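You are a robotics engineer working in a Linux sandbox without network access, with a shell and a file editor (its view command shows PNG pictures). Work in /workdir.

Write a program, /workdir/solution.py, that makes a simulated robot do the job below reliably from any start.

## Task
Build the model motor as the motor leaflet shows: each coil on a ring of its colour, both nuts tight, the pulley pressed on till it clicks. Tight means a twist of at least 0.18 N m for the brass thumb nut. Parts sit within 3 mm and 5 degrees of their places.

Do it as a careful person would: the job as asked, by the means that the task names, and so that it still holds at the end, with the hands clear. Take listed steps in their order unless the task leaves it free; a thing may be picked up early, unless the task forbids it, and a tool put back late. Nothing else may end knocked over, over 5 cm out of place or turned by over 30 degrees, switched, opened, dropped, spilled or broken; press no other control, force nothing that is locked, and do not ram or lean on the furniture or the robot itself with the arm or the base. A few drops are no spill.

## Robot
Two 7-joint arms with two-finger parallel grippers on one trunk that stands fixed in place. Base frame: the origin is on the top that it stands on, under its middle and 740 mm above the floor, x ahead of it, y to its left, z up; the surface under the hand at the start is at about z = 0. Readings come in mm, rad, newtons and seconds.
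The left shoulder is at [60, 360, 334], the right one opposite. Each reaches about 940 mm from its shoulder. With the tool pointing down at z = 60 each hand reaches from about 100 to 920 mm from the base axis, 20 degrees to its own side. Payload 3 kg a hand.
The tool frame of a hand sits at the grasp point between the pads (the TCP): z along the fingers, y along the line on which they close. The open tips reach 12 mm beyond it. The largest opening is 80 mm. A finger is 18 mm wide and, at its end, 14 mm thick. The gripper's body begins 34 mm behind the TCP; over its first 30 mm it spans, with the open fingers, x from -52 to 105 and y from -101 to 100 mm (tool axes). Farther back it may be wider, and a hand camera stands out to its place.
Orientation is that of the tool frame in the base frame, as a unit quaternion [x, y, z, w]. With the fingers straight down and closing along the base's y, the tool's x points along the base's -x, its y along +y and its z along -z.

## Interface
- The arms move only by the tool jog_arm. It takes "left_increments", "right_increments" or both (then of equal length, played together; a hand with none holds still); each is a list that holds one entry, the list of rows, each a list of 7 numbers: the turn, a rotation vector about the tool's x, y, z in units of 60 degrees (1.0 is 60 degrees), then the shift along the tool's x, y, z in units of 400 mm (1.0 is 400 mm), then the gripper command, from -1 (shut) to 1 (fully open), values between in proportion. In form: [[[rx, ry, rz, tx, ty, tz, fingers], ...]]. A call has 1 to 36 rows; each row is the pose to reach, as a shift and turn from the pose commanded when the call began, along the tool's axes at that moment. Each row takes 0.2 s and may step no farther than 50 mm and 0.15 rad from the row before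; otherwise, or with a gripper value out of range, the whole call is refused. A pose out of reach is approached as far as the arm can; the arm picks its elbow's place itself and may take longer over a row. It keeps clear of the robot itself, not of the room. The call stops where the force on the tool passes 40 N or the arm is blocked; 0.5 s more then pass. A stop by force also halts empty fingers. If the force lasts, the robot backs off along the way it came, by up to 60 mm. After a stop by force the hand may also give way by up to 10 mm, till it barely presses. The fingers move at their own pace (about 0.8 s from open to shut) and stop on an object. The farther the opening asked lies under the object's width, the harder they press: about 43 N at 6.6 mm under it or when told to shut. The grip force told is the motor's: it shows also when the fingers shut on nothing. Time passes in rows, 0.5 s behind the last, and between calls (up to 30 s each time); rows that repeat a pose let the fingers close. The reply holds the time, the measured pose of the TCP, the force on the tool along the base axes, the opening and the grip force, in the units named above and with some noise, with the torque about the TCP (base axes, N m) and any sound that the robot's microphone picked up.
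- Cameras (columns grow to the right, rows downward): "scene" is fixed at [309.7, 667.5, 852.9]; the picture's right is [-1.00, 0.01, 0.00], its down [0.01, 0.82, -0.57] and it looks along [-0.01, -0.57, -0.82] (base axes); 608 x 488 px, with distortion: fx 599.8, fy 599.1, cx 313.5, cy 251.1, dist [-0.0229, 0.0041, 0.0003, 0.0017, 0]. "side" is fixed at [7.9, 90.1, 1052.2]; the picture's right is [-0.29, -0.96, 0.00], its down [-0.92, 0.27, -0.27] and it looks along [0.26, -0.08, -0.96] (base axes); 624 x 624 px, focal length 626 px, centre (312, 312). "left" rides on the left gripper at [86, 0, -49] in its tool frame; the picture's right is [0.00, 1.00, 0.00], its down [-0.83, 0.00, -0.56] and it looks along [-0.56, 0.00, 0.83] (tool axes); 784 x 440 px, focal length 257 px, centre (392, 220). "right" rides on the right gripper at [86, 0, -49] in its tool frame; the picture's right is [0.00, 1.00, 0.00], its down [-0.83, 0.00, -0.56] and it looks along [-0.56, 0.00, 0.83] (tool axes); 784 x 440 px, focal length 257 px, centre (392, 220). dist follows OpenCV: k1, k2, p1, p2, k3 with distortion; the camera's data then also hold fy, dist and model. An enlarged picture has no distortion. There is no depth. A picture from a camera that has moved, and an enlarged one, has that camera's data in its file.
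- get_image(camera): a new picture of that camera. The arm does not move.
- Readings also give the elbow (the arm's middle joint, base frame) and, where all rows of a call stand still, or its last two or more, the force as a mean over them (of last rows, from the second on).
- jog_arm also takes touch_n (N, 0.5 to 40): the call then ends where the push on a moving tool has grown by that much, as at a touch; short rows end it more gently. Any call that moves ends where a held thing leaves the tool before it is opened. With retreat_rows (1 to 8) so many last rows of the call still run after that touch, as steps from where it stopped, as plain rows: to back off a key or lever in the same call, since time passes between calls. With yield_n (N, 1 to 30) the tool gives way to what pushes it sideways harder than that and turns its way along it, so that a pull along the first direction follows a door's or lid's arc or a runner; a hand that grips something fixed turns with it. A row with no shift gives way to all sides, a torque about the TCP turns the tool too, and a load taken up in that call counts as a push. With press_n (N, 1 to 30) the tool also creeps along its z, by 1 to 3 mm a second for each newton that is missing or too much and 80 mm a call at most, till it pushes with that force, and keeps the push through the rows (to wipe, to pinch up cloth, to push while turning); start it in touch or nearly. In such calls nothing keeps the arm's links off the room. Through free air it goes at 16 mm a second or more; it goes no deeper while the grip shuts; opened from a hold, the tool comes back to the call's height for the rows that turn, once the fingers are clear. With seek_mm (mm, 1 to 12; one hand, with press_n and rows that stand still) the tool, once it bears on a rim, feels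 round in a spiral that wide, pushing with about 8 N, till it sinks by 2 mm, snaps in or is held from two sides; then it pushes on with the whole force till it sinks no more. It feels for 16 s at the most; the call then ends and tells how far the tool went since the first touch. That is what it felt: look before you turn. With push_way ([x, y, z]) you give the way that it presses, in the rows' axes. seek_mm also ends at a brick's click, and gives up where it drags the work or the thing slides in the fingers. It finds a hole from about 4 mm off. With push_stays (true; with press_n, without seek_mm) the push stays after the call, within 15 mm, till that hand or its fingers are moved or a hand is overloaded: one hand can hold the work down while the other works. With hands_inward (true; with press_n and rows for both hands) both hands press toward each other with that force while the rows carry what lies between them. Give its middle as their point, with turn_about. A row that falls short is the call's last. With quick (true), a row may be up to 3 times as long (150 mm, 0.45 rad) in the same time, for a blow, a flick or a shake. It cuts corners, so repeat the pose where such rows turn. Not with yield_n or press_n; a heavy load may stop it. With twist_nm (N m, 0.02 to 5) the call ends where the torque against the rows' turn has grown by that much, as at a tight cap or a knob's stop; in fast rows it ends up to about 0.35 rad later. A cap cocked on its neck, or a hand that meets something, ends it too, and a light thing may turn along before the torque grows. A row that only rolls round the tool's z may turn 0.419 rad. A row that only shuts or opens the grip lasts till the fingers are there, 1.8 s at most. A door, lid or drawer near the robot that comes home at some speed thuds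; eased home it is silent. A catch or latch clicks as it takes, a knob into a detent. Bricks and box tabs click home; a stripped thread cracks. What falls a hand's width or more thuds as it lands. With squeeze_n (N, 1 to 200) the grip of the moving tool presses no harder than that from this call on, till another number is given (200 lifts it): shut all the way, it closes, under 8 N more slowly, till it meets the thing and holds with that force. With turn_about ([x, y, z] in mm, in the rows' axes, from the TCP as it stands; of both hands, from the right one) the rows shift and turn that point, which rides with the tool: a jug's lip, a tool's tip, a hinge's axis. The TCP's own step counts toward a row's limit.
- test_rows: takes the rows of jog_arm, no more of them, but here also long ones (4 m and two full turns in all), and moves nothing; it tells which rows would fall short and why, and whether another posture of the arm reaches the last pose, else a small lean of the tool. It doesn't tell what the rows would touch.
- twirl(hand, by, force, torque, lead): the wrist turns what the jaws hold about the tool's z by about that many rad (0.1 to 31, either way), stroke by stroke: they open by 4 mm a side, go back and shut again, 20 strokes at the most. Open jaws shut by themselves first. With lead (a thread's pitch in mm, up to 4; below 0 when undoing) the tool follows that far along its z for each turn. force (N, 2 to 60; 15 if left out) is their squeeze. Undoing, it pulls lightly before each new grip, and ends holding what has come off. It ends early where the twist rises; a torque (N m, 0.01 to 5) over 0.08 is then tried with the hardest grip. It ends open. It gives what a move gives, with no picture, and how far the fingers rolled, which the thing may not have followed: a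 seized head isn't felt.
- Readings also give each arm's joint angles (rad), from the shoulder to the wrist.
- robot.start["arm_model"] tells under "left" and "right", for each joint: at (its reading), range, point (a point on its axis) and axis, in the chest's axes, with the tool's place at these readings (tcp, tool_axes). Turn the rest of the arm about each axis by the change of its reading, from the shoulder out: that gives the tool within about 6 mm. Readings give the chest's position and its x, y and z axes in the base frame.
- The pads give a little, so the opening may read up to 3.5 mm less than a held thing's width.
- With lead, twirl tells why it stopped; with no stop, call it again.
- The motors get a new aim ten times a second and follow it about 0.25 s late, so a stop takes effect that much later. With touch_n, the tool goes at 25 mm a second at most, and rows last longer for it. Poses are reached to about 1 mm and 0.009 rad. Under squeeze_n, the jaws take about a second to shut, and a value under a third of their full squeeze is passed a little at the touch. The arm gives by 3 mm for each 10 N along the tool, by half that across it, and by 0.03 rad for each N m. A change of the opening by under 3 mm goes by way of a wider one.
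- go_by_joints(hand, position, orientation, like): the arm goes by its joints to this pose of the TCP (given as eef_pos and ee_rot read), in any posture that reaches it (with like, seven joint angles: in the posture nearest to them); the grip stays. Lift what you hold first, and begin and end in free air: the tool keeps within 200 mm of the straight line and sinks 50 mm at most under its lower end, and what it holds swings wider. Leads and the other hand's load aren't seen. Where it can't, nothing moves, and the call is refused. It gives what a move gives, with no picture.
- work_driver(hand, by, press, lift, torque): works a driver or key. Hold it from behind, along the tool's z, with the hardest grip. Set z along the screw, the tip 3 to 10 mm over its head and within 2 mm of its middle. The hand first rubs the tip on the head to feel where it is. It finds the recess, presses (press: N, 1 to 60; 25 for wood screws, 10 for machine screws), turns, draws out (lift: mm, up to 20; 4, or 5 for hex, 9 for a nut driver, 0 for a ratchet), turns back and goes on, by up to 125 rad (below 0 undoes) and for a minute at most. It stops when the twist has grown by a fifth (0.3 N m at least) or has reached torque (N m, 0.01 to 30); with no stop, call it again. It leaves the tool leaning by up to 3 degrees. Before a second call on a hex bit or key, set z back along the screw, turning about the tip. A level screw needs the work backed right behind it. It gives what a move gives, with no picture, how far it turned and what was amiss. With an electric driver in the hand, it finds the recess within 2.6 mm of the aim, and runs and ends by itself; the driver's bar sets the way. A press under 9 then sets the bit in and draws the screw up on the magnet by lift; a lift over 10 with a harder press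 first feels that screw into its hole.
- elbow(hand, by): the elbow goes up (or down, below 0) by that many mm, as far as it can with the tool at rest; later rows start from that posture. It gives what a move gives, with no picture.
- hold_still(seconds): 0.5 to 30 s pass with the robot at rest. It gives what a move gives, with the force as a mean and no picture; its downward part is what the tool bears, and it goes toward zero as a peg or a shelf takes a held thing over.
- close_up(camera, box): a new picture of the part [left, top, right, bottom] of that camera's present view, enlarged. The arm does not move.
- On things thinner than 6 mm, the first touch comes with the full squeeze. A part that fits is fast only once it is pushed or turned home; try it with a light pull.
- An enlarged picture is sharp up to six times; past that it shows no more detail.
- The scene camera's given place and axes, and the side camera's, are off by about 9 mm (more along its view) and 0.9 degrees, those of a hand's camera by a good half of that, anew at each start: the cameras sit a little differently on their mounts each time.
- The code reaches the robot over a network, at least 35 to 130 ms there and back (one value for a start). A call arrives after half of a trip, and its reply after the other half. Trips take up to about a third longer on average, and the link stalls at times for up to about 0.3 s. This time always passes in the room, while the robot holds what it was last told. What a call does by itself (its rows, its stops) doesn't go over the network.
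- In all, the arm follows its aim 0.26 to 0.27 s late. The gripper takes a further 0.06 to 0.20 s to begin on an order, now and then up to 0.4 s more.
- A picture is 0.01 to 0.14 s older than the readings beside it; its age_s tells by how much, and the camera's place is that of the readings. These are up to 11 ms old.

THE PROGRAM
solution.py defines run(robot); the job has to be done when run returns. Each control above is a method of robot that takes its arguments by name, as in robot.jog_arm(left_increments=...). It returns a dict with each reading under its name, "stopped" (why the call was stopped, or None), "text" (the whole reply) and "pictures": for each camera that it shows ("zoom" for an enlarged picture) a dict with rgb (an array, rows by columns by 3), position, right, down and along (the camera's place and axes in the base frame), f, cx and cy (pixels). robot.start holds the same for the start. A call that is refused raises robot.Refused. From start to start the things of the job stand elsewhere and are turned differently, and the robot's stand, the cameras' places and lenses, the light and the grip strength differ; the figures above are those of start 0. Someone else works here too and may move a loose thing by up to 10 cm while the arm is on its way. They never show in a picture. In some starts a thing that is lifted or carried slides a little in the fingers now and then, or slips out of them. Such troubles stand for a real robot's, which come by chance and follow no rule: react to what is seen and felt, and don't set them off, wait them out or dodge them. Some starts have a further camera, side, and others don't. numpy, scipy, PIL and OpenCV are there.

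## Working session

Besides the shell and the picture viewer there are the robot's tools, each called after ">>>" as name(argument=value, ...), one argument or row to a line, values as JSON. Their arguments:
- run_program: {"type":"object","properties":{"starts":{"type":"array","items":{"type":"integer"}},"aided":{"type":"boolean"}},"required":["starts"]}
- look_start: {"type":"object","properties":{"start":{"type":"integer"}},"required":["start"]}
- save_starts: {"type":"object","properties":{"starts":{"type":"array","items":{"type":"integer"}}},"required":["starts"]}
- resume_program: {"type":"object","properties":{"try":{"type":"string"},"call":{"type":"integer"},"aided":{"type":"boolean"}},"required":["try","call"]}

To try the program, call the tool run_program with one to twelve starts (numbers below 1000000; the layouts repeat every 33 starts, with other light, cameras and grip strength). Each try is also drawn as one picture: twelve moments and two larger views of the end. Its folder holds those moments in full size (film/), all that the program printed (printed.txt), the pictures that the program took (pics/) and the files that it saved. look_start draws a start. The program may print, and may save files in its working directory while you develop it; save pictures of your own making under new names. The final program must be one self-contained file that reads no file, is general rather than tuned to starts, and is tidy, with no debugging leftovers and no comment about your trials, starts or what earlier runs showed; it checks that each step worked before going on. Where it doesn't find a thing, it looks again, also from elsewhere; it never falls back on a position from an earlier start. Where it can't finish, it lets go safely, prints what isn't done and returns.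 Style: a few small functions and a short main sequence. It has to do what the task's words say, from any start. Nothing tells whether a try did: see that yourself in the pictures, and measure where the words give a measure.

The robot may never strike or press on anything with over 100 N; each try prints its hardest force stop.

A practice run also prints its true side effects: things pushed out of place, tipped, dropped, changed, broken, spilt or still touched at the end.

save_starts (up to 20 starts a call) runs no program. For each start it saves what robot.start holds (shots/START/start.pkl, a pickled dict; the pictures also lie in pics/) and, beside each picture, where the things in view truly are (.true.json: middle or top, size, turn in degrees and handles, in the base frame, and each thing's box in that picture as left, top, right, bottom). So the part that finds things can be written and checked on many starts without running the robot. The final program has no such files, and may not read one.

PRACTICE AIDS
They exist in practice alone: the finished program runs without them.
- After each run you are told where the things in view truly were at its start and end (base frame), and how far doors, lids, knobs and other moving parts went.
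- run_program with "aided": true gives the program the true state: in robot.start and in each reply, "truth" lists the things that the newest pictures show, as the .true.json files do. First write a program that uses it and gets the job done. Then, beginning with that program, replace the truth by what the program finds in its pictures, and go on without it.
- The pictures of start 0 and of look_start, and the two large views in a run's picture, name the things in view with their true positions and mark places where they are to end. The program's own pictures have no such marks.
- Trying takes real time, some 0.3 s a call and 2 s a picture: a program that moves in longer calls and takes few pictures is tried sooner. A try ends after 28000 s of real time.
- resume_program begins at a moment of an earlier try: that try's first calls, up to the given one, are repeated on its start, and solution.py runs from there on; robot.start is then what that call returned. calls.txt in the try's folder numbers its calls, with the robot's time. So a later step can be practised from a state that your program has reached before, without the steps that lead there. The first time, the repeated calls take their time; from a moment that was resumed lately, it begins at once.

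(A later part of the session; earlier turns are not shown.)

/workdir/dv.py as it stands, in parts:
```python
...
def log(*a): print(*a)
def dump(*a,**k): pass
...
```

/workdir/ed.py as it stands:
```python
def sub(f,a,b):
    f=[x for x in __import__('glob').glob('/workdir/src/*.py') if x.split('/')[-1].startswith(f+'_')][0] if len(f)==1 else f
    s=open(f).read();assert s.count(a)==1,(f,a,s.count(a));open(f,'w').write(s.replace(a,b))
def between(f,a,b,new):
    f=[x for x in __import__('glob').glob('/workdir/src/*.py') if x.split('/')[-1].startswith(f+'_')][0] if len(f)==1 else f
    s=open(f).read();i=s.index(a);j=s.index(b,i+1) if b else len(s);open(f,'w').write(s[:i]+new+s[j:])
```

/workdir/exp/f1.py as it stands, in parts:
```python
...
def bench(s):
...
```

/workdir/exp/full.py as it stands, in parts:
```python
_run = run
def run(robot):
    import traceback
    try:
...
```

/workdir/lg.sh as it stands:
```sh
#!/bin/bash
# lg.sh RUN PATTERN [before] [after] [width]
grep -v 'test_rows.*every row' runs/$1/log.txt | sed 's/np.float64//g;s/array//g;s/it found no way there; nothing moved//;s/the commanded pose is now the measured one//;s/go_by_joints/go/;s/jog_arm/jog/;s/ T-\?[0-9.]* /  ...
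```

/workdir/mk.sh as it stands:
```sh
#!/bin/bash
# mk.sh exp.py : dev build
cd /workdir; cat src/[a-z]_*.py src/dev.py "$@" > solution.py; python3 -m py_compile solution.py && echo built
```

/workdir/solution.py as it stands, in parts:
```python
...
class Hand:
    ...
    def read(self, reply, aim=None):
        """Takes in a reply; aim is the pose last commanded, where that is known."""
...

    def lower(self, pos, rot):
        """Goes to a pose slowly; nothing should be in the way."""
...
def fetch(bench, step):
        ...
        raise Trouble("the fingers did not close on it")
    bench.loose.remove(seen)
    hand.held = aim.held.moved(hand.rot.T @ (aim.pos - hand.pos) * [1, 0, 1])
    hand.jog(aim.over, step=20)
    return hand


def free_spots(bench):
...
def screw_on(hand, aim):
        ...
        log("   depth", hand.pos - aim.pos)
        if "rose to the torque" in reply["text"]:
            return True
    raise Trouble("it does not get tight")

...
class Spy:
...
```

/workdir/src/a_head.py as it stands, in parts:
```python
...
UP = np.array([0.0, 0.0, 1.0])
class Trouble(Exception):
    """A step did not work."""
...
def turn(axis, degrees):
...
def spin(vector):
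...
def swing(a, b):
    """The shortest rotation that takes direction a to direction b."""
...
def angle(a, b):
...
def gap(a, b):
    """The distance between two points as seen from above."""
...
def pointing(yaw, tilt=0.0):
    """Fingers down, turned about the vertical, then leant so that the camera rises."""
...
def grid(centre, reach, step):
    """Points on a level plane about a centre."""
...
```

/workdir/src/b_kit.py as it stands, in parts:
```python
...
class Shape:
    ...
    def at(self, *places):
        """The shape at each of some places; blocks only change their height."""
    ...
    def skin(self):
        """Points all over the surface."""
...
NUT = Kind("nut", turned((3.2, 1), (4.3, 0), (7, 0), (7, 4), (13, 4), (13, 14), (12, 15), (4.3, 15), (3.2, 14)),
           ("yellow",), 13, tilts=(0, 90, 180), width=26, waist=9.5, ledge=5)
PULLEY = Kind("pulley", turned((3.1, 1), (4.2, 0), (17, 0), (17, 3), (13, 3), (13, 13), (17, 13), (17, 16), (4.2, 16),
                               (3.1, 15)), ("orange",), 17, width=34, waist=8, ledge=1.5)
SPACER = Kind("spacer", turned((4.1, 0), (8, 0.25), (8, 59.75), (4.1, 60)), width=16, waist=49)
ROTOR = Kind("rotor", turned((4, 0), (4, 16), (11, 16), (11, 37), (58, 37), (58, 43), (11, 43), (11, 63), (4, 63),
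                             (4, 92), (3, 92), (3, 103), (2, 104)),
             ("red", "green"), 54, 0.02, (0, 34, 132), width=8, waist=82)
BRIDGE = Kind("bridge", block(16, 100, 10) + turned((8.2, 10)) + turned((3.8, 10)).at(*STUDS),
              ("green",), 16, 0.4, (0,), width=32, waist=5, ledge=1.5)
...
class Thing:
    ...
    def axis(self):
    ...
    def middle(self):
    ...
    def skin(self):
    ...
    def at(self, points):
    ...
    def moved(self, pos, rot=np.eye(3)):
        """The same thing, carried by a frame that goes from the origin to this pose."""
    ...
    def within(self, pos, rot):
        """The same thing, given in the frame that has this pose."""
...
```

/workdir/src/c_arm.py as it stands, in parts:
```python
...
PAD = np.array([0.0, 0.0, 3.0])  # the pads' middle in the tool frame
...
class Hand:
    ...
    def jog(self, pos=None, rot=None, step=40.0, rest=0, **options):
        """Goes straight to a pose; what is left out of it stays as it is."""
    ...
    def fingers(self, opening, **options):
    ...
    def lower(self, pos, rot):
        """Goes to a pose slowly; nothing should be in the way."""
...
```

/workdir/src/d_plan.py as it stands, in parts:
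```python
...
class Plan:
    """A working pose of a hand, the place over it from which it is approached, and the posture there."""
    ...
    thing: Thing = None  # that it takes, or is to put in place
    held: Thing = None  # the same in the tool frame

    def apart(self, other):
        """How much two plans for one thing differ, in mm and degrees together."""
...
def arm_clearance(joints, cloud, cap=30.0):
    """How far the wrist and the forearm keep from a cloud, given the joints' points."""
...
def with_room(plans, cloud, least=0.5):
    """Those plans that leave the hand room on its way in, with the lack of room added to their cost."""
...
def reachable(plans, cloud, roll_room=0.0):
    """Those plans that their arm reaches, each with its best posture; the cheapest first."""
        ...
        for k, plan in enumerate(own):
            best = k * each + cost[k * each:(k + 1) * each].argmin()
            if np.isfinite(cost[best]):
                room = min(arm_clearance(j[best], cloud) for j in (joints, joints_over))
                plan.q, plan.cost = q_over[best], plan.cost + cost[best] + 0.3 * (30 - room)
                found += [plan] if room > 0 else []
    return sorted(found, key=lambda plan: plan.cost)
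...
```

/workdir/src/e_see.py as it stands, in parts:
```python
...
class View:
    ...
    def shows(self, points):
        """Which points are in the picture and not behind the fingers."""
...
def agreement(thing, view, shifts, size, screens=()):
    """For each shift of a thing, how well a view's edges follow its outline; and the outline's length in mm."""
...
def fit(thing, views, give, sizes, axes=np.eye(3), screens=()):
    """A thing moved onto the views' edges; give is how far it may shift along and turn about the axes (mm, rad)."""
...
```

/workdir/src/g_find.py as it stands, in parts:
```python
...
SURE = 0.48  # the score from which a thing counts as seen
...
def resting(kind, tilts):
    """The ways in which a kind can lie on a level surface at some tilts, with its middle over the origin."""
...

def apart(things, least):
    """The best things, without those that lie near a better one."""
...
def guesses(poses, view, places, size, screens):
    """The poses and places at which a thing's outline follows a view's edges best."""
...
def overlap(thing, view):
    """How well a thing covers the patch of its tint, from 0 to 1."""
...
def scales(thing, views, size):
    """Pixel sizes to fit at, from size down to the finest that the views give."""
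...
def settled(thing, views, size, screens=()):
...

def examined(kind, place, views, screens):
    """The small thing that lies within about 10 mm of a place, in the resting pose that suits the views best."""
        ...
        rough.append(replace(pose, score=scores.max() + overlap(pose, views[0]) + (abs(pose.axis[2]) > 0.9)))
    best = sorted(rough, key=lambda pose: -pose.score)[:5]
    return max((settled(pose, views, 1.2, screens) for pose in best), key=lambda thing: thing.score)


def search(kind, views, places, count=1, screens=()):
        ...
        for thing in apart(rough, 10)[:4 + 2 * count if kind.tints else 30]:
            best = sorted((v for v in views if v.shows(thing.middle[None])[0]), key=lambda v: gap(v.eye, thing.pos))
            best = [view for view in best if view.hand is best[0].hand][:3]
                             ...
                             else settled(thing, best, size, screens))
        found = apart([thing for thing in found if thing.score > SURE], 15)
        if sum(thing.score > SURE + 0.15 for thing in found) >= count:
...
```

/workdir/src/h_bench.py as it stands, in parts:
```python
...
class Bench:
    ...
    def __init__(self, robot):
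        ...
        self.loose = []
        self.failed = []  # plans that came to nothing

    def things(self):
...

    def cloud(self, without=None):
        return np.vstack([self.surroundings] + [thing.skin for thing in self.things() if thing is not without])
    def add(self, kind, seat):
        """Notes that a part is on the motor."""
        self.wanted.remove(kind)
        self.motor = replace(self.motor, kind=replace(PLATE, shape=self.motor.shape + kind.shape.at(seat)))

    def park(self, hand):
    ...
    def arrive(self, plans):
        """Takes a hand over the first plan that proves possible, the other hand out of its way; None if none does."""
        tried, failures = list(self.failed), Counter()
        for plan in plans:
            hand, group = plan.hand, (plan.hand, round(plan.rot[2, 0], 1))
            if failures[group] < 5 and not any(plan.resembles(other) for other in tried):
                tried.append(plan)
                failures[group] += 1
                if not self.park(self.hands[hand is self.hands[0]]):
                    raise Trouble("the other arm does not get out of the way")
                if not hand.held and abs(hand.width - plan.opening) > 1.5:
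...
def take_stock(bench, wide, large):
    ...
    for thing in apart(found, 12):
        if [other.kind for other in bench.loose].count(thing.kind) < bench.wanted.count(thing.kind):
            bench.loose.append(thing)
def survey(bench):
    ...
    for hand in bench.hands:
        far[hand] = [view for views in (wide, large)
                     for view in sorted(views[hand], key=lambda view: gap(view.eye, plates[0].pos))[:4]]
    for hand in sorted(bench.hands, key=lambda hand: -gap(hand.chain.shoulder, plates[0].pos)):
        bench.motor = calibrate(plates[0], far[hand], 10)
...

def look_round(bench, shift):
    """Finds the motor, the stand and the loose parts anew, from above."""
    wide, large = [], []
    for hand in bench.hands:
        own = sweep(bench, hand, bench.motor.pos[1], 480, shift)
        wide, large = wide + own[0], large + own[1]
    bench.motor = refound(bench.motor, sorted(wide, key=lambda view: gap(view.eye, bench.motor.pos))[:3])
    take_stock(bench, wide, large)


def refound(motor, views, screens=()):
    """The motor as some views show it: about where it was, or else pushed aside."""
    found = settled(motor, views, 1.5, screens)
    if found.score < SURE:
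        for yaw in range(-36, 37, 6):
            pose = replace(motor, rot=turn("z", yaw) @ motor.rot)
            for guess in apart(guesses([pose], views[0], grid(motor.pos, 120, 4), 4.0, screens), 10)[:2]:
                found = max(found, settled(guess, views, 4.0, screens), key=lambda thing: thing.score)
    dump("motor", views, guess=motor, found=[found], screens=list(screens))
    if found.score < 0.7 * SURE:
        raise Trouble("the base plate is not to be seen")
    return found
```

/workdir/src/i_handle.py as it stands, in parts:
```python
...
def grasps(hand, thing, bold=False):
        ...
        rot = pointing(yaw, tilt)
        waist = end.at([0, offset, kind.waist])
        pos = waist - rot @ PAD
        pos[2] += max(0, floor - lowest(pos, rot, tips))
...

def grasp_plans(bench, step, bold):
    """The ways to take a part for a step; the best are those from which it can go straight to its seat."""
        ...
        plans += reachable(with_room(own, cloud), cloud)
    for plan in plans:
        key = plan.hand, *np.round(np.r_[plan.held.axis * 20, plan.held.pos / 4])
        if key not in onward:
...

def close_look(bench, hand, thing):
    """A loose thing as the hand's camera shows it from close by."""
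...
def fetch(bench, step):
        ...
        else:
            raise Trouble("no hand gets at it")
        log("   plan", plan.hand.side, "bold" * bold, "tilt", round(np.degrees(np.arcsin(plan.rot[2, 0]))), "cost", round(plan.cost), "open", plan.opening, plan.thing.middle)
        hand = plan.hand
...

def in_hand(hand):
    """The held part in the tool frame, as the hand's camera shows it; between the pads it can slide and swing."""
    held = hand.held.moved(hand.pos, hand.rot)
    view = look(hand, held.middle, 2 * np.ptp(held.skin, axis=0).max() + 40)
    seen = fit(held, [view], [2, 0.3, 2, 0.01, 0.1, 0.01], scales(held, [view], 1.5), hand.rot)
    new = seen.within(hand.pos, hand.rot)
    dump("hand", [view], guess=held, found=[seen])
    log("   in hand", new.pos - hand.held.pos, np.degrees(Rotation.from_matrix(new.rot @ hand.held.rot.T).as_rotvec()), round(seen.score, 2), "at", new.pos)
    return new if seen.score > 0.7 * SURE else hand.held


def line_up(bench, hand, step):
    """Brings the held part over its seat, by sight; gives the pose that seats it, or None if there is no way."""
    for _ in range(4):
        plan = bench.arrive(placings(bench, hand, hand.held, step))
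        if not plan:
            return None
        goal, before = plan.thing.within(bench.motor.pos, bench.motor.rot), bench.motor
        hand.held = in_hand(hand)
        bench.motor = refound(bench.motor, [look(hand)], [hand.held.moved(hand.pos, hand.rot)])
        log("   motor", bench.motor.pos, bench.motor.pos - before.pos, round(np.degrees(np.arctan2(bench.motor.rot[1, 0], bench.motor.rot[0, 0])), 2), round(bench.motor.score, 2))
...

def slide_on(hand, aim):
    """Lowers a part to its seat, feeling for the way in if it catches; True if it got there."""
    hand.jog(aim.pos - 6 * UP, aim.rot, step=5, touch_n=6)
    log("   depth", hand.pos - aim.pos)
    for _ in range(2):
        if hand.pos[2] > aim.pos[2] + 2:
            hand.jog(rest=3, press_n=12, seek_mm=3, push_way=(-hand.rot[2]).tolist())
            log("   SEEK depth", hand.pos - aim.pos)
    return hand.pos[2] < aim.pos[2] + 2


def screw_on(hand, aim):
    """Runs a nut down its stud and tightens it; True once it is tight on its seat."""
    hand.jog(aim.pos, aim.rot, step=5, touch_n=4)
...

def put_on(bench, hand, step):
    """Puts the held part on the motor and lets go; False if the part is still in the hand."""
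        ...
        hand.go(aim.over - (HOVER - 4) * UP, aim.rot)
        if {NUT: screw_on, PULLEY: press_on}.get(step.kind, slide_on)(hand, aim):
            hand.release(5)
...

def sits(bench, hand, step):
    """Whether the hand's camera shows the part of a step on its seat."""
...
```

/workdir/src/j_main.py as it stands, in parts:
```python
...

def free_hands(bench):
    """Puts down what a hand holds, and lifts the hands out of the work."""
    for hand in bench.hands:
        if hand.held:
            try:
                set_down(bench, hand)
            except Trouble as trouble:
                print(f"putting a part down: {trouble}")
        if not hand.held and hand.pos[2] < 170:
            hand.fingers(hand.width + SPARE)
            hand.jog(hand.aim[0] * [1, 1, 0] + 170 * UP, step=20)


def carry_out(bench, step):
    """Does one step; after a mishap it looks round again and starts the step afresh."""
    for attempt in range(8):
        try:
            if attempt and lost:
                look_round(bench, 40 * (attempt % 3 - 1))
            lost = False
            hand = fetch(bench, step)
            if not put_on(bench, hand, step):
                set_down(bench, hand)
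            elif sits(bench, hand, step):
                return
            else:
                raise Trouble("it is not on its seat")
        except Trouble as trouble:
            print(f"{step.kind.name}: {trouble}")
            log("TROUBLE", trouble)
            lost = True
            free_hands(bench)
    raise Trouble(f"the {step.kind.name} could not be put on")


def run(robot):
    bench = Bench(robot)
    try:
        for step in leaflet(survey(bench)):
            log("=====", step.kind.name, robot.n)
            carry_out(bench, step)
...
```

```bash
cd /workdir && python3 - <<'E'
from ed import *
# --- bench
sub('h','''        self.failed = []  # plans that came to nothing
''','''        self.last = None  # the plan that a hand last went for
        self.failed = []  # plans that came to nothing in this step
''')
sub('h','''        self.wanted.remove(kind)
''','''        self.wanted.remove(kind)
        self.failed = []
''')
sub('h','''        tried, failures = list(self.failed), Counter()
        for plan in plans:
''','''        tried, failures = [], Counter()
        for plan in sorted(plans, key=lambda plan: plan.cost + 30 * sum(map(plan.resembles, self.failed))):
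''')
sub('h','''                failures[group] += 1
''','''                failures[group] += 1
                self.last = plan
''')
between('h','def look_round(','',  '''def look_round(bench, shift):
    """Finds the motor, the stand and the loose parts anew, from above; gives the best views of the motor."""
    wide, large = [], []
    for hand in bench.hands:
        own = sweep(bench, hand, bench.motor.pos[1], 480, shift)
        wide, large = wide + own[0], large + own[1]
    bench.motor = refound(bench.motor, nearest(wide, bench.motor, 3), 160)
    take_stock(bench, wide, large)
    return nearest(large, bench.motor, 4)


def refound(motor, views, reach=24, screens=()):
    """The motor as some views show it: about where it was, or else pushed aside by up to reach."""
    found = [settled(motor, views, size, screens) for size in (1.5, 4.0)]
    if best(found).score < SURE + 0.1:
        poses = [replace(motor, rot=turn("z", yaw) @ motor.rot) for yaw in np.linspace(-reach, reach, 17) / 4]
        rough = guesses([pose.moved(-motor.pos) for pose in poses], views[0], grid(motor.pos, reach, 4), 4.0, screens)
        found += [settled(guess, views, 4.0, screens) for guess in apart(rough, 10)[:4]]
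    dump("motor", views, guess=motor, found=[best(found)], screens=list(screens))
    if best(found).score < 0.8 * SURE:
        raise Trouble("the base plate is not to be seen")
    return best(found)
''')
sub('h','''        far[hand] = [view for views in (wide, large)
                     for view in sorted(views[hand], key=lambda view: gap(view.eye, plates[0].pos))[:4]]
''','''        far[hand] = nearest(wide[hand], plates[0], 4) + nearest(large[hand], plates[0], 4)
''')
sub('g','''def apart(things, least):''','''def best(things):
    return max(things, key=lambda thing: thing.score)


def nearest(views, thing, count):
    return sorted(views, key=lambda view: gap(view.eye, thing.pos))[:count]


def apart(things, least):''')
sub('g','''    best = sorted(rough, key=lambda pose: -pose.score)[:5]
    return max((settled(pose, views, 1.2, screens) for pose in best), key=lambda thing: thing.score)
''','''    return best(settled(pose, views, 1.2, screens) for pose in sorted(rough, key=lambda pose: -pose.score)[:5])
''')
between('g','            best = sorted((v for v in views','        found = apart(','''            own = nearest([view for view in views if view.shows(thing.middle[None])[0]], thing, 6)
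            own = [view for view in own if view.hand is own[0].hand][:3]
            if own:
                found.append(examined(kind, thing.pos, own, screens) if kind.small else settled(thing, own, size, screens))
''')
sub('d','''            best = k * each + cost[k * each:(k + 1) * each].argmin()
            if np.isfinite(cost[best]):
                room = min(arm_clearance(j[best], cloud) for j in (joints, joints_over))
                plan.q, plan.cost = q_over[best], plan.cost + cost[best] + 0.3 * (30 - room)
''','''            pick = k * each + cost[k * each:(k + 1) * each].argmin()
            if np.isfinite(cost[pick]):
                room = min(arm_clearance(j[pick], cloud) for j in (joints, joints_over))
                plan.q, plan.cost = q_over[pick], plan.cost + cost[pick] + 0.3 * (30 - room)
''')
# --- handling
sub('i','''        waist = end.at([0, offset, kind.waist])
''','''        waist = end.at([0, offset, 7 if kind is ROTOR and thing.axis[2] < 0 else kind.waist])
''')
between('i','def grasp_plans(','    for plan in plans:\n        key','''def possible_grasps(bench, thing, cloud, bold):
    return reachable(with_room([plan for hand in bench.hands for plan in grasps(hand, thing, bold)], cloud), cloud)


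def grasp_plans(bench, step, bold):
    """The ways to take a part for a step; the best are those from which it can go straight to its seat."""
    plans, onward = [], {}
    for thing in bench.parts(step.kind):
        plans += possible_grasps(bench, thing, bench.cloud(thing), bold)
''')
sub('h','''    def cloud(self, without=None):''','''    def parts(self, kind):
        return [thing for thing in self.loose if thing.kind is kind]

    def cloud(self, without=None):''')
sub('h','''        if [other.kind for other in bench.loose].count(thing.kind) < bench.wanted.count(thing.kind):''','''        if len(bench.parts(thing.kind)) < bench.wanted.count(thing.kind):''')
sub('i','''def close_look(bench''','''def pushes(bench, thing):
    """The ways in which shut fingers could push a thing to where it can be gripped: plans, each with its stroke."""
    cloud, bearing = bench.cloud(thing), np.degrees(np.arctan2(thing.rot[1, 1], thing.rot[0, 1]))
    foot = thing.skin[:, 2].min()
    hindrances = KDTree(cloud[cloud[:, 2] > foot + 3])
    for yaw, length in product(bearing + np.arange(0, 360, 90 if thing.kind is BRIDGE else 45), (30, 60, 100)):
        way = turn("z", yaw)[:, 0]
        if hindrances.query(thing.skin[::3] + np.linspace(10, length, 8)[:, None, None] * way)[0].min() < 6:
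            continue
        after = possible_grasps(bench, thing.moved(length * way), cloud, thing.kind is BRIDGE)
        pos = thing.middle * [1, 1, 0] + (((thing.skin - thing.middle) @ way).min() - 21) * way + (foot + 15) * UP
        for hand, quarter in product(bench.hands, (0, 90, 180, 270)) if after else ():
            plan = Plan(hand, pos, pointing(yaw + quarter), pos + 90 * UP, after[0].cost + 0.1 * length, opening=0.0)
            stroke = (length + 8) * way
            if replace(plan, pos=pos + stroke, over=plan.over + stroke).room(cloud) > 2:
                yield replace(plan, thing=thing.moved(stroke))


def nudge(bench, kind):
    """Pushes a part that no hand can grip out into the open."""
    plans = [plan for thing in bench.parts(kind) for plan in pushes(bench, thing)]
    plan = bench.arrive(reachable(with_room(plans, bench.cloud()), bench.cloud()))
    if plan:
        plan.hand.lower(plan.pos, plan.rot)
        plan.hand.jog(plan.pos + plan.stroke, step=10, touch_n=10)
        plan.hand.jog(plan.hand.aim[0] - 0.1 * plan.stroke + 90 * UP, step=20)


def close_look(bench''')
sub('i','yield replace(plan, thing=thing.moved(stroke))','yield replace(plan, stroke=stroke)')
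sub('i','can be gripped: plans, each with its stroke."""','can be gripped."""')
sub('d','''    held: Thing = None  # the same in the tool frame
''','''    held: Thing = None  # the same in the tool frame
    stroke: np.ndarray = None  # by which it pushes a thing
''')
sub('i','''        else:
            raise Trouble("no hand gets at it")''','''        else:
            nudge(bench, step.kind)
            raise Trouble("no hand gets at it" if bench.parts(step.kind) else "it is not to be seen")''')
between('i','def in_hand(','def line_up(','''def in_hand(hand):
    """The held part in the tool frame, as the hand's camera shows it; between the pads it can slide and swing."""
    held, pad = hand.held.moved(hand.pos, hand.rot), hand.pos + hand.rot @ PAD
    view = look(hand, held.middle, 2 * np.ptp(held.skin, axis=0).max() + 40)
    slides = grid(np.zeros(3), 12, 1)[:, [0, 2, 1]] @ hand.rot.T
    swung = [held.moved(-pad).moved(pad, spin(hand.rot[:, 1] * a)) for a in np.linspace(-0.7, 0.7, 15)]
    as_gripped, shifted = (fit(guess, [view], [2, 0.3, 2, 0.01, 0.1, 0.01], scales(held, [view], 1.5), hand.rot)
                           for guess in (held, best(placed(pose, view, slides) for pose in swung)))
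    seen = shifted if shifted.score > as_gripped.score + 0.08 else as_gripped
    new = seen.within(hand.pos, hand.rot)
    dump("hand", [view], guess=held, found=[seen])
    log("   in hand", new.pos - hand.held.pos, np.degrees(Rotation.from_matrix(new.rot @ hand.held.rot.T).as_rotvec()), round(as_gripped.score, 2), round(shifted.score, 2), "at", new.pos)
    if seen.score < 0.6 * SURE:
        raise Trouble("the camera does not show it between the fingers")
    return seen.within(hand.pos, hand.rot)


''')
between('g','def examined(','    return best(settled(pose','''def placed(thing, view, shifts, screens=()):
    """A thing at that one of some shifts at which its outline follows a view's edges best."""
    scores = agreement(thing, view, shifts, 1.0, screens)[0]
    return replace(thing.moved(shifts[scores.argmax()]), score=scores.max())


def examined(kind, place, views, screens):
    """The small thing that lies within about 10 mm of a place, in the resting pose that suits the views best."""
    rough = [placed(pose.moved(place), views[0], grid(np.zeros(3), 10, 1), screens) for pose in resting(kind, kind.tilts)]
    for pose in rough:
        pose.score += overlap(pose, views[0]) + (abs(pose.axis[2]) > 0.9)
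''')
sub('i','bench.motor = refound(bench.motor, [look(hand)], [hand.held.moved(hand.pos, hand.rot)])','bench.motor = refound(bench.motor, [look(hand)], screens=[hand.held.moved(hand.pos, hand.rot)])')
between('i','def slide_on(','def screw_on(','''def slide_on(hand, aim):
    """Lowers a part to its seat, feeling for the way in if it catches; True if it got there or will slide there."""
    enough = aim.pos[2] + (45 if hand.held.kind is SPACER else 2)
    hand.jog(aim.pos - 6 * UP, aim.rot, step=5, touch_n=6)
    log("   depth", hand.pos - aim.pos)
    for _ in range(2):
        if hand.pos[2] > enough:
            hand.jog(rest=3, press_n=12, seek_mm=3, push_way=(-hand.rot[2]).tolist())
            log("   SEEK depth", hand.pos - aim.pos)
    return hand.pos[2] < enough


''')
between('i','def sits(','','''def sits(bench, views, step):
    """Whether some views show the part of a step on its seat; one that is stuck above it is noted as loose."""
    goal, heights = step.done(bench.motor), np.arange(step.entry - step.seat[2] + 2)[:, None] * UP
    seen = best(fit(guess, views, [0.7, 0.7, 3, 0.05, 0.05, 0.005], scales(goal, views, 1.5), screens=[bench.motor])
                for guess in (goal, placed(goal, views[0], heights, [bench.motor])))
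    dump("sits", views, guess=goal, found=[seen], screens=[bench.motor])
    log("   sits", seen.pos - goal.pos, round(angle(seen.axis, UP), 1), round(seen.score, 2))
    if seen.score < 0.8 * SURE:
        return False
    bench.loose = [thing for thing in bench.loose if gap(thing.middle, seen.middle) > 10 or thing.kind is not step.kind]
    if step.kind in FASTENERS or np.linalg.norm(seen.middle - goal.middle) > 3 or angle(seen.axis, UP) > 5:
        bench.loose.append(seen)
        return False
    return True
''')
sub('i','''        if {NUT: screw_on, PULLEY: press_on}.get(step.kind, slide_on)(hand, aim):''','''        if FASTENERS.get(step.kind, slide_on)(hand, aim):''')
sub('i','''def put_on(bench''','''FASTENERS = {NUT: screw_on, PULLEY: press_on}  # whether these parts are home is felt or heard, not seen


def put_on(bench''')
between('j','def free_hands(','def run(','''def free_hands(bench):
    """Puts down what a hand holds, and lifts the hands out of the work."""
    for hand in bench.hands:
        try:
            if hand.held:
                set_down(bench, hand)
        except Trouble as trouble:
            print(f"putting a part down: {trouble}")
            if hand.held:
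                hand.held = None
                hand.jog(hand.aim[0] * [1, 1, 0], step=10, touch_n=4)
        if hand.pos[2] < 170:
            hand.fingers(hand.width + SPARE)
            hand.jog(hand.aim[0] * [1, 1, 0] + 170 * UP, step=20, touch_n=15)


def try_step(bench, step):
    """Fetches a part, turns it over on the table as often as it needs, and puts it on the motor."""
    for _ in range(4):
        hand = fetch(bench, step)
        if put_on(bench, hand, step):
            view = look(hand)
            bench.motor = refound(bench.motor, [view], screens=[step.done(bench.motor)])
            if step.kind in FASTENERS or sits(bench, [view], step):
                return
            raise Trouble("it is not on its seat")
        set_down(bench, hand)
    raise Trouble("it does not go on")


def carry_out(bench, step):
    """Does one step; after a mishap it looks round again and starts the step afresh."""
    for attempt in range(8):
        try:
            if not attempt or not sits(bench, look_round(bench, 40 * (attempt % 3 - 1)), step):
                try_step(bench, step)
            return bench.add(step.kind, step.seat)
        except Trouble as trouble:
            print(f"{step.kind.name}: {trouble}")
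            log("TROUBLE", trouble)
            bench.failed.append(bench.last)
            free_hands(bench)
    raise Trouble(f"the {step.kind.name} could not be put on")


''')
sub('j','''            carry_out(bench, step)
            bench.add(step.kind, step.seat)
''','''            carry_out(bench, step)
''')
E
cat > exp/n1.py <<'E'
import sys;sys.path.insert(0,'/workdir');sys.path.insert(0,'/workdir/exp')
from f1 import *
for s in map(int,sys.argv[1:]):
    b=bench(s)
    for step in leaflet(['yellow','blue','red']*2):
        if step.kind is BRIDGE: break
        b.loose.remove(b.parts(step.kind)[0]);b.add(step.kind,step.seat)
    th=b.parts(BRIDGE)[0];t=time.time();P=list(pushes(b,th));n=len(P);P=reachable(with_room(P,b.cloud()),b.cloud())
    print(s,th.middle,th.rot[:,1],n,round(time.time()-t),[(p.hand.side,p.pos,p.stroke,round(p.cost)) for p in P[:4]])
E
python3 exp/n1.py 36 64
```

```text
36 [451.35 168.62   5.  ] [-0.12  0.99 -0.  ] 6 35 [('right', array([465.79,  48.49,  15.  ]), array([-4.54, 37.73,  0.  ]), 40), ('right', array([465.79,  48.49,  15.  ]), array([-12.89, 107.23,   0.  ]), 40), ('left', array([465.79,  48.49,  15.  ]), array([-4.54, 37.73,  0.  ]), 40), ('left', array([465.79,  48.49,  15.  ]), array([-12.89, 107.23,   0.  ]), 40)]
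64 [440.94  70.57   4.99] [-0.18  0.98 -0.  ] 8 29 [('right', array([462.64, -48.47,  14.99]), array([-19.37, 106.25,   0.  ]), 29), ('left', array([462.64, -48.47,  14.99]), array([-19.37, 106.25,   0.  ]), 29), ('right', array([462.64, -48.47,  14.99]), array([-12.19,  66.9 ,   0.  ]), 37), ('left', array([462.64, -48.47,  14.99]), array([-12.19,  66.9 ,   0.  ]), 37)]
```

```bash
cd /workdir && python3 - <<'E'
from ed import *
sub('j','''            view = look(hand)
            bench.motor = refound(bench.motor, [view], screens=[step.done(bench.motor)])
            if step.kind in FASTENERS or sits(bench, [view], step):
''','''            if step.kind in FASTENERS or sits(bench, [look(hand)], step):
''')
sub('i','''    goal, heights = step.done(bench.motor), np.arange''','''    bench.motor = refound(bench.motor, views)
    goal, heights = step.done(bench.motor), np.arange''')
sub('i','''        if "rose to the torque" in reply["text"]:
            return True
    raise Trouble("it does not get tight")''','''        if "rose to the torque" in reply["text"] and hand.pos[2] < aim.pos[2] + 3:
            return True
    raise Trouble("it does not get tight on its seat")''')
sub('i','''    bench.loose.remove(seen)
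    hand.held = aim.held.moved(hand.rot.T @ (aim.pos - hand.pos) * [1, 0, 1])
''','''    held = aim.held.moved(hand.rot.T @ (aim.pos - hand.pos) * [1, 0, 1])
    hand.ease(aim.pos + 15 * UP, aim.rot)
    bench.loose.remove(seen)
    hand.held = held
''')
import re,glob
for f in glob.glob('src/*.py'):
    s=open(f).read();open(f,'w').write(s.replace('hand.lower(','hand.ease(').replace('def lower(','def ease('))
E
cat > exp/full.py <<'E'

class Enough(BaseException):
    pass
_log, _troubles = log, [0]
def log(*a):
    if a[0] == "=====": a = (*a, "wall", _time.strftime("%H:%M:%S"))
    _log(*a)
    if a[0] == "TROUBLE":
        _troubles[0] += 1
        if _troubles[0] >= MAX_TROUBLES: raise Enough()
MAX_TROUBLES = 6
_run = run
def run(robot):
    import traceback
    log("begin wall", _time.strftime("%H:%M:%S"))
    try:
        _run(Spy(robot))
    except Enough:
        print("ENOUGH")
    except Exception:
        log(traceback.format_exc()); raise
    log("cpu", _time.process_time(), "wall", _time.strftime("%H:%M:%S"))
E
cat > exp/quick.py <<'E'

def _quick(hand, aim):
    hand.jog(aim.pos, aim.rot, step=5, touch_n=4)
    log("   depth", hand.pos - aim.pos)
    if hand.pos[2] > aim.pos[2] + 9.5:
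        return False
    hand.held = None
    hand.read(hand.robot.twirl(hand=hand.side, by=5, force=15, torque=0.3, lead=1.0))
    hand.opening = hand.width
    return True
FASTENERS[NUT] = _quick
E
./mk.sh exp/full.py exp/quick.py; python3 -m pyflakes solution.py 2>/dev/null | head
```

```text
built
```

>>> run_program(
  starts=[100,102,104,121,107,130],
)

```text
start 100: the program ran to its end; ended at 704 s after 581 calls; force stops 0; side effects: none; picture: runs/022_start100/film.png
truly, at the start (base frame, mm): red coil middle [97.0, 182.0, 12.0], turned 55.0 degrees; yellow coil middle [288.0, 271.0, 12.0], turned 32.0 degrees; blue coil middle [149.0, 32.0, 12.0], turned -26.0 degrees; red coil middle [180.0, 242.0, 12.0], turned -52.0 degrees; yellow coil middle [287.0, 189.0, 12.0], turned 68.0 degrees; blue coil middle [253.0, 367.0, 12.0], turned -75.0 degrees; spacer tube middle [269.0, -302.0, 50.0], turned -105.0 degrees; spacer tube middle [417.0, -201.0, 50.0], turned -105.0 degrees; bronze bush middle [145.0, -193.0, 9.0], turned -179.0 degrees; magnet rotor middle [372.0, -288.0, 56.0], turned -105.0 degrees; bearing bridge middle [457.0, 197.0, 5.0], turned -95.0 degrees; bronze bush middle [299.0, -101.0, 9.0], turned -88.0 degrees; brass thumb nut middle [376.0, 168.0, 8.0], turned 170.0 degrees; brass thumb nut middle [533.0, 323.0, 8.0], turned -128.0 degrees; belt pulley middle [199.0, 156.0, 8.0], turned 7.0 degrees; motor leaflet middle [607.0, 43.0, 133.0], turned -88.0 degrees
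truly, at the end (base frame, mm): yellow coil middle [358.0, 30.0, 32.0], turned 43.0 degrees; blue coil middle [335.0, 68.0, 32.0], turned -100.0 degrees; red coil middle [337.0, -9.0, 32.0], turned 14.0 degrees; yellow coil middle [270.0, 29.0, 32.0], turned 38.0 degrees; blue coil middle [293.0, -9.0, 32.0], turned 124.0 degrees; spacer tube middle [269.0, -302.0, 50.0], turned -105.0 degrees; spacer tube middle [417.0, -201.0, 50.0], turned -105.0 degrees; magnet rotor middle [314.0, 29.0, 66.0], turned -104.0 degrees; bearing bridge middle [457.0, 197.0, 5.0], turned -95.0 degrees; bronze bush middle [299.0, -101.0, 9.0], turned -88.0 degrees; brass thumb nut middle [376.0, 168.0, 8.0], turned 170.0 degrees; brass thumb nut middle [533.0, 323.0, 8.0], turned -128.0 degrees; belt pulley middle [199.0, 156.0, 8.0], turned 7.0 degrees; motor base middle [314.0, 29.0, 50.0], turned -89.0 degrees; rectifier board middle [315.0, 770.0, 16.0], turned -90.0 degrees; plug-in capacitor middle [260.0, 549.0, 30.0], turned -90.0 degrees
truly, parts that move: robot right wheel turns from 0 (shut) to 360 (open) degrees: -0 at the start, -0 to -0 on the way, -0 at the end
yellow coil: it is no longer where it was
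rotor: the base plate is not to be seen
rotor: the base plate is not to be seen
rotor: the base plate is not to be seen
rotor: the base plate is not to be seen
rotor: the base plate is not to be seen
ENOUGH

start 102: the program ran to its end; ended at 618 s after 571 calls; force stops 0; side effects: none; picture: runs/022_start102/film.png
truly, at the start (base frame, mm): red coil middle [296.0, 386.0, 12.0], turned 160.0 degrees; yellow coil middle [312.0, 322.0, 12.0], turned -169.0 degrees; blue coil middle [178.0, 57.0, 12.0], turned 147.0 degrees; red coil middle [117.0, 191.0, 12.0], turned -128.0 degrees; yellow coil middle [189.0, 241.0, 12.0], turned -161.0 degrees; blue coil middle [428.0, 357.0, 12.0], turned -179.0 degrees; spacer tube middle [205.0, -166.0, 50.0], turned -89.0 degrees; spacer tube middle [321.0, -28.0, 50.0], turned -89.0 degrees; bronze bush middle [463.0, -126.0, 9.0], turned 137.0 degrees; magnet rotor middle [301.0, -124.0, 56.0], turned -89.0 degrees; bearing bridge middle [451.0, 169.0, 5.0], turned 97.0 degrees; bronze bush middle [377.0, -231.0, 9.0], turned -73.0 degrees; brass thumb nut middle [366.0, 366.0, 8.0], turned 149.0 degrees; brass thumb nut middle [243.0, 403.0, 8.0], turned 111.0 degrees; belt pulley middle [278.0, 461.0, 8.0], turned -90.0 degrees; motor leaflet middle [602.0, 174.0, 133.0], turned -92.0 degrees
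truly, at the end (base frame, mm): red coil middle [337.0, 92.0, 32.0], turned -97.0 degrees; yellow coil middle [360.0, 130.0, 32.0], turned -125.0 degrees; blue coil middle [336.0, 168.0, 32.0], turned 59.0 degrees; red coil middle [293.0, 168.0, 32.0], turned -113.0 degrees; yellow coil middle [271.0, 130.0, 32.0], turned 154.0 degrees; blue coil middle [293.0, 92.0, 32.0], turned -74.0 degrees; spacer tube middle [205.0, -166.0, 50.0], turned -89.0 degrees; spacer tube middle [321.0, -28.0, 50.0], turned -89.0 degrees; bronze bush middle [315.0, 130.0, 21.0], turned 91.0 degrees; magnet rotor middle [316.0, 130.0, 66.0], turned -74.0 degrees; bearing bridge middle [451.0, 169.0, 5.0], turned 97.0 degrees; bronze bush middle [377.0, -231.0, 9.0], turned -73.0 degrees; brass thumb nut middle [366.0, 366.0, 8.0], turned 149.0 degrees; brass thumb nut middle [243.0, 403.0, 8.0], turned 111.0 degrees; belt pulley middle [278.0, 461.0, 8.0], turned -90.0 degrees; plug-in capacitor middle [260.0, 649.0, 30.0], turned -90.0 degrees
rotor: the base plate is not to be seen
rotor: the base plate is not to be seen
rotor: the base plate is not to be seen
rotor: the base plate is not to be seen
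rotor: the base plate is not to be seen
rotor: the base plate is not to be seen
ENOUGH

start 104: the program ran to its end; ended at 604 s after 534 calls; force stops 0; side effects: none; picture: runs/022_start104/film.png
truly, at the start (base frame, mm): red coil middle [330.0, 235.0, 12.0], turned -82.0 degrees; yellow coil middle [91.0, 165.0, 12.0], turned -67.0 degrees; blue coil middle [67.0, 80.0, 12.0], turned -117.0 degrees; red coil middle [144.0, 150.0, 12.0], turned 102.0 degrees; yellow coil middle [134.0, -8.0, 12.0], turned 67.0 degrees; blue coil middle [206.0, 216.0, 12.0], turned -129.0 degrees; spacer tube middle [232.0, -301.0, 50.0], turned -99.0 degrees; spacer tube middle [369.0, -184.0, 50.0], turned -99.0 degrees; bronze bush middle [199.0, -354.0, 12.0], turned 173.0 degrees; magnet rotor middle [408.0, -332.0, 52.0], turned -141.0 degrees; bearing bridge middle [558.0, 321.0, 5.0], turned 39.0 degrees; bronze bush middle [157.0, -139.0, 9.0], turned -90.0 degrees; brass thumb nut middle [194.0, -92.0, 8.0], turned -8.0 degrees; brass thumb nut middle [230.0, 382.0, 8.0], turned 169.0 degrees; belt pulley middle [435.0, 133.0, 8.0], turned 149.0 degrees; motor leaflet middle [580.0, -17.0, 133.0], turned -91.0 degrees
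truly, at the end (base frame, mm): red coil middle [293.0, 68.0, 32.0], turned 9.0 degrees; yellow coil middle [271.0, 30.0, 32.0], turned -126.0 degrees; blue coil middle [293.0, -8.0, 32.0], turned 152.0 degrees; red coil middle [337.0, -8.0, 32.0], turned 87.0 degrees; yellow coil middle [359.0, 30.0, 32.0], turned -68.0 degrees; blue coil middle [337.0, 68.0, 32.0], turned -144.0 degrees; spacer tube middle [232.0, -301.0, 50.0], turned -99.0 degrees; spacer tube middle [369.0, -184.0, 50.0], turned -99.0 degrees; bronze bush middle [199.0, -354.0, 12.0], turned 173.0 degrees; magnet rotor middle [316.0, 29.0, 66.0], turned -96.0 degrees; bearing bridge middle [558.0, 321.0, 5.0], turned 39.0 degrees; bronze bush middle [316.0, 29.0, 21.0], turned -45.0 degrees; brass thumb nut middle [194.0, -92.0, 8.0], turned -8.0 degrees; brass thumb nut middle [230.0, 382.0, 8.0], turned 169.0 degrees; belt pulley middle [435.0, 133.0, 8.0], turned 149.0 degrees; motor base middle [315.0, 30.0, 50.0], turned -90.0 degrees
rotor: the base plate is not to be seen
rotor: the base plate is not to be seen
rotor: the base plate is not to be seen
rotor: the base plate is not to be seen
rotor: the base plate is not to be seen
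rotor: the base plate is not to be seen
ENOUGH

start 121: the program ran to its end; ended at 118 s after 107 calls; force stops 1, the hardest at 40 N; side effects: none; picture: runs/022_start121/film.png
truly, at the start (base frame, mm): red coil middle [140.0, -65.0, 12.0], turned -44.0 degrees; yellow coil middle [135.0, -517.0, 12.0], turned -63.0 degrees; blue coil middle [305.0, -198.0, 12.0], turned -33.0 degrees; red coil middle [351.0, -53.0, 12.0], turned 127.0 degrees; yellow coil middle [279.0, -122.0, 12.0], turned -137.0 degrees; blue coil middle [18.0, -228.0, 12.0], turned 145.0 degrees; spacer tube middle [224.0, -761.0, 50.0], turned -93.0 degrees; spacer tube middle [349.0, -632.0, 50.0], turned -93.0 degrees; bronze bush middle [369.0, -432.0, 9.0], turned 58.0 degrees; magnet rotor middle [40.0, -625.0, 52.0], turned 102.0 degrees; bearing bridge middle [389.0, -232.0, 5.0], turned -90.0 degrees; bronze bush middle [417.0, -486.0, 12.0], turned -115.0 degrees; brass thumb nut middle [71.0, -194.0, 8.0], turned 89.0 degrees; brass thumb nut middle [383.0, -470.0, 8.0], turned 75.0 degrees; belt pulley middle [231.0, -258.0, 8.0], turned -84.0 degrees; motor leaflet middle [550.0, -457.0, 133.0], turned -94.0 degrees
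truly, at the end (base frame, mm): red coil middle [140.0, -65.0, 12.0], turned -44.0 degrees; yellow coil middle [135.0, -517.0, 12.0], turned -63.0 degrees; blue coil middle [305.0, -198.0, 12.0], turned -33.0 degrees; red coil middle [351.0, -53.0, 12.0], turned 127.0 degrees; yellow coil middle [279.0, -122.0, 12.0], turned -137.0 degrees; blue coil middle [18.0, -228.0, 12.0], turned 145.0 degrees; spacer tube middle [221.0, -765.0, 50.0], turned -92.0 degrees; spacer tube middle [343.0, -632.0, 50.0], turned -92.0 degrees; bronze bush middle [355.0, -438.0, 9.0], turned 40.0 degrees; magnet rotor middle [40.0, -625.0, 52.0], turned 102.0 degrees; bearing bridge middle [384.0, -232.0, 5.0], turned -94.0 degrees; bronze bush middle [357.0, -508.0, 11.0], turned -30.0 degrees; brass thumb nut middle [71.0, -194.0, 8.0], turned 89.0 degrees; brass thumb nut middle [356.0, -478.0, 8.0], turned 50.0 degrees; belt pulley middle [231.0, -258.0, 8.0], turned -84.0 degrees; rotor stand middle [288.0, -705.0, 17.0], turned -91.0 degrees
truly, parts that move: logic trainer a switch turns from -7 (shut) to 7 (open) degrees: -7 at the start, -7 to -7 on the way, -7 at the end; logic trainer gate dial turns from 0 (shut) to 150 (open) degrees: 0 at the start, 0 to 0 on the way, 0 at the end; dynamo trainer load dial turns from 0 (shut) to 100 (open) degrees: 0 at the start, 0 to 0 on the way, 0 at the end; logic trainer power switch turns from -7 (shut) to 7 (open) degrees: -7 at the start, -7 to -7 on the way, -7 at the end
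Stopped: the arm met something on its way. Not on the motor: rotor, bridge, pulley, red coil, yellow coil, blue coil, bush, nut, spacer, red coil, yellow coil, blue coil, bush, nut, spacer.

start 107: the program ran to its end; ended at 635 s after 533 calls; force stops 0; side effects: none; picture: runs/022_start107/film.png
truly, at the start (base frame, mm): red coil middle [444.0, 104.0, 12.0], turned -152.0 degrees; yellow coil middle [453.0, 156.0, 12.0], turned -178.0 degrees; blue coil middle [173.0, 119.0, 12.0], turned -96.0 degrees; red coil middle [106.0, 218.0, 12.0], turned 180.0 degrees; yellow coil middle [274.0, 194.0, 12.0], turned 72.0 degrees; blue coil middle [96.0, 155.0, 12.0], turned -51.0 degrees; spacer tube middle [253.0, -341.0, 50.0], turned -65.0 degrees; spacer tube middle [304.0, -168.0, 50.0], turned -65.0 degrees; bronze bush middle [183.0, -26.0, 9.0], turned 136.0 degrees; magnet rotor middle [324.0, -264.0, 56.0], turned -65.0 degrees; bearing bridge middle [414.0, 318.0, 5.0], turned -93.0 degrees; bronze bush middle [148.0, -98.0, 9.0], turned -94.0 degrees; brass thumb nut middle [228.0, 332.0, 8.0], turned 107.0 degrees; brass thumb nut middle [249.0, 260.0, 8.0], turned -10.0 degrees; belt pulley middle [572.0, 250.0, 8.0], turned -147.0 degrees; motor leaflet middle [598.0, -72.0, 133.0], turned -93.0 degrees
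truly, at the end (base frame, mm): red coil middle [293.0, 68.0, 32.0], turned -75.0 degrees; yellow coil middle [359.0, 30.0, 32.0], turned -149.0 degrees; blue coil middle [337.0, 68.0, 32.0], turned 178.0 degrees; red coil middle [337.0, -8.0, 32.0], turned -105.0 degrees; yellow coil middle [271.0, 30.0, 32.0], turned 41.0 degrees; blue coil middle [293.0, -9.0, 32.0], turned -36.0 degrees; spacer tube middle [253.0, -340.0, 50.0], turned -65.0 degrees; spacer tube middle [304.0, -168.0, 50.0], turned -65.0 degrees; bronze bush middle [183.0, -26.0, 9.0], turned 136.0 degrees; magnet rotor middle [315.0, 31.0, 66.0], turned -49.0 degrees; bearing bridge middle [414.0, 318.0, 5.0], turned -93.0 degrees; bronze bush middle [315.0, 30.0, 21.0], turned -49.0 degrees; brass thumb nut middle [228.0, 332.0, 8.0], turned 107.0 degrees; brass thumb nut middle [249.0, 260.0, 8.0], turned -10.0 degrees; belt pulley middle [572.0, 250.0, 8.0], turned -147.0 degrees; motor base middle [315.0, 30.0, 50.0], turned -90.0 degrees
truly, parts that move: logic trainer power switch turns from -7 (shut) to 7 (open) degrees: -7 at the start, -7 to -7 on the way, -7 at the end
rotor: the base plate is not to be seen
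rotor: the base plate is not to be seen
rotor: the base plate is not to be seen
rotor: the base plate is not to be seen
rotor: the base plate is not to be seen
rotor: the base plate is not to be seen
ENOUGH

start 130: the program ran to its end; ended at 494 s after 390 calls; force stops 3, the hardest at 56 N; side effects: none; picture: runs/022_start130/film.png
truly, at the start (base frame, mm): red coil middle [450.0, 216.0, 12.0], turned -36.0 degrees; yellow coil middle [120.0, 52.0, 12.0], turned -10.0 degrees; blue coil middle [191.0, -61.0, 12.0], turned 135.0 degrees; red coil middle [262.0, 255.0, 12.0], turned -179.0 degrees; yellow coil middle [318.0, 266.0, 12.0], turned 113.0 degrees; blue coil middle [325.0, 196.0, 12.0], turned 1.0 degrees; spacer tube middle [255.0, -276.0, 50.0], turned -92.0 degrees; spacer tube middle [377.0, -144.0, 50.0], turned -92.0 degrees; bronze bush middle [250.0, -327.0, 9.0], turned 46.0 degrees; magnet rotor middle [429.0, -279.0, 52.0], turned -14.0 degrees; bearing bridge middle [441.0, 71.0, 5.0], turned -80.0 degrees; bronze bush middle [186.0, -325.0, 9.0], turned 76.0 degrees; brass thumb nut middle [258.0, 301.0, 8.0], turned -166.0 degrees; brass thumb nut middle [244.0, 366.0, 8.0], turned -144.0 degrees; belt pulley middle [419.0, 341.0, 8.0], turned -34.0 degrees; motor leaflet middle [590.0, 23.0, 133.0], turned -90.0 degrees
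truly, at the end (base frame, mm): red coil middle [450.0, 216.0, 12.0], turned -36.0 degrees; yellow coil middle [120.0, 52.0, 12.0], turned -10.0 degrees; blue coil middle [191.0, -61.0, 12.0], turned 135.0 degrees; red coil middle [262.0, 255.0, 12.0], turned -179.0 degrees; yellow coil middle [318.0, 266.0, 12.0], turned 113.0 degrees; blue coil middle [325.0, 196.0, 12.0], turned 1.0 degrees; spacer tube middle [52.0, -176.0, 50.0], turned -125.0 degrees; bronze bush middle [180.0, -374.0, 9.0], turned 104.0 degrees; magnet rotor middle [335.0, -486.0, 45.0], turned -29.0 degrees; bearing bridge middle [408.0, 74.0, 5.0], turned -102.0 degrees; bronze bush middle [152.0, -350.0, 9.0], turned 129.0 degrees; brass thumb nut middle [258.0, 301.0, 8.0], turned -166.0 degrees; brass thumb nut middle [244.0, 366.0, 8.0], turned -144.0 degrees; belt pulley middle [419.0, 341.0, 8.0], turned -34.0 degrees; motor leaflet middle [318.0, -130.0, 87.0], turned -137.0 degrees; motor base middle [302.0, 34.0, 50.0], turned -96.0 degrees
truly, parts that move: dynamo trainer load dial turns from 0 (shut) to 100 (open) degrees: 0 at the start, 0 to 0 on the way, 0 at the end; logic trainer power switch turns from -7 (shut) to 7 (open) degrees: -7 at the start, -7 to -7 on the way, -7 at the end; press lever turns from 0 (shut) to 90 (open) degrees: -0 at the start, -0 to -0 on the way, -0 at the end; dynamo crank turns from 0 (shut) to 360 (open) degrees: 0 at the start, 0 to 0 on the way, 0 at the end
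bush: the arm met something on its way
bush: the arm met something on its way
bush: the arm met something on its way
bush: the arm met something on its way
bush: the base plate is not to be seen
bush: the base plate is not to be seen
ENOUGH
```

```bash
cd /workdir; grep -h wall runs/022_start*/log.txt | grep 'begin\|cpu'; ./lg.sh 022_start121 'stopped' 14 1 170; echo; ./lg.sh 022_start130 'stopped\|leant' 8 1 210
```

```text
begin wall 19:24:52
cpu 190.389244704 wall 19:43:04
begin wall 19:24:03
cpu 161.907739362 wall 19:40:19
begin wall 19:24:04
cpu 158.337570808 wall 19:39:52
begin wall 19:24:04
cpu 158.20639437 wall 19:40:53
begin wall 19:24:51
cpu 32.424766713 wall 19:28:47
begin wall 19:24:06
cpu 194.504569657 wall 19:37:27
  #88 t83.5 go r   -> [369.2, -469.2, 140.8] F[0.0, 0.0, 0.0] w80.0 g0.1 dq 0.00 
  #89 t87.0 go r   -> [348.8, -484.8, 232.1] F[-0.7, -0.1, -0.6] w80.0 g0.1 dq 0.01 
  #90 t89.7 go r   -> [369.9, -449.2, 213.6] F[-0.6, 0.0, 0.0] w80.0 g0.1 dq 0.03 
  #91 t90.7 go r   -> [334.4, -450.4, 213.6] F[0.5, -0.1, -0.1] w80.0 g0.0 dq 0.01 
  #93 close_up r {'box': [218, 122, 566, 317]} pic 39 
  #94 t94.2 go r   -> [239.2, -648.0, 336.8] F[0.1, -0.1, 0.4] w80.0 g0.0 dq 0.01 
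  #95 t96.6 go r   -> [150.2, -750.3, 380.3] F[-0.4, -0.4, 0.9] w80.0 g0.1 dq 0.01 
   poor route left [151.1 749.9 380.3] [ 290.  -411.3  147.1] 30.0 [(-4.309581096278709), (-4.309581096278709), (-4.309581096278709), (-4.309581096278709), (17.5143310962
  #96 t99.8 go l   -> [477.3, 705.6, 409.3] F[0.1, 0.2, -0.2] w80.3 g0.1 dq 0.03 
  #97 t101.8 go l   -> [729.8, 388.3, 380.9] F[0.1, 0.0, -0.5] w80.3 g0.2 dq 0.01 
  #98 t103.1 go l   -> [753.6, 157.8, 347.8] F[-0.2, -1.4, -0.4] w80.3 g0.0 dq 0.02 
  #99 t104.5 go l   -> [683.3, -79.4, 304.6] F[0.4, 0.1, -0.5] w80.3 g0.0 dq 0.02 
  #100 t105.9 go l   -> [522.3, -280.8, 254.3] F[-0.3, 0.8, -0.3] w80.3 g0.0 dq 0.01 
  #100 go left REFUSED  [ 290. -411.  200.] [1.29, 1.21, -0.05, 0.47, 0.05, 1.46, -1.52]
  #101 t108.8 go l   -> [443.8, -340.5, 236.3] F[-0.4, -0.2, -1.2] w80.3 g0.1 dq 1.93 ['stopped (left hand): the force on the tool passed its limit at 40 N (the readings 
  #102 t110.1 go l   -> [442.5, -339.2, 259.9] F[-0.2, 0.4, -0.2] w80.3 g0.1 dq 0.04 

  #119 go right REFUSED  [ 375. -517.  131.] [0.78, -0.31, -1.69, 2.83, -1.79, 0.01, -2.12]
  #119 go right REFUSED  [ 368. -515.  121.] [0.86, -0.29, -1.77, 2.84, -1.73, -0.0, -0.62]
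  #120 t189.3 go r   -> [202.1, -787.7, 307.2] F[0.3, -0.3, -0.7] w33.5 g0.1 dq 0.00 
  #121 t191.2 go r   -> [150.5, -749.8, 380.0] F[-0.5, 0.3, 0.0] w33.5 g0.2 dq 0.00 
  #122 t192.9 jog l [0. 0. 0.]  -> [149.9, 750.3, 379.8] F[1.0, 1.1, 0.7] w30.1 g0.0  
  #123 t195.0 go l   -> [438.6, 690.7, 380.8] F[0.8, 0.1, 0.5] w30.1 g0.0 dq 0.01 
  #124 t196.8 go l   -> [660.6, 415.0, 348.8] F[0.6, -0.1, 0.2] w30.1 g0.1 dq 0.02 
  #125 t198.5 go l   -> [653.3, 10.2, 286.1] F[0.8, 0.0, -0.1] w30.1 g0.1 dq 0.00 
  #126 t199.9 go l   -> [581.1, -138.4, 275.8] F[-0.1, -0.4, 0.8] w32.1 g0.6 dq 0.37 ['stopped (left hand): the force on the tool passed its limit at 40 N (the readings are from after the stop); ']
TROUBLE the arm met something on its way
```

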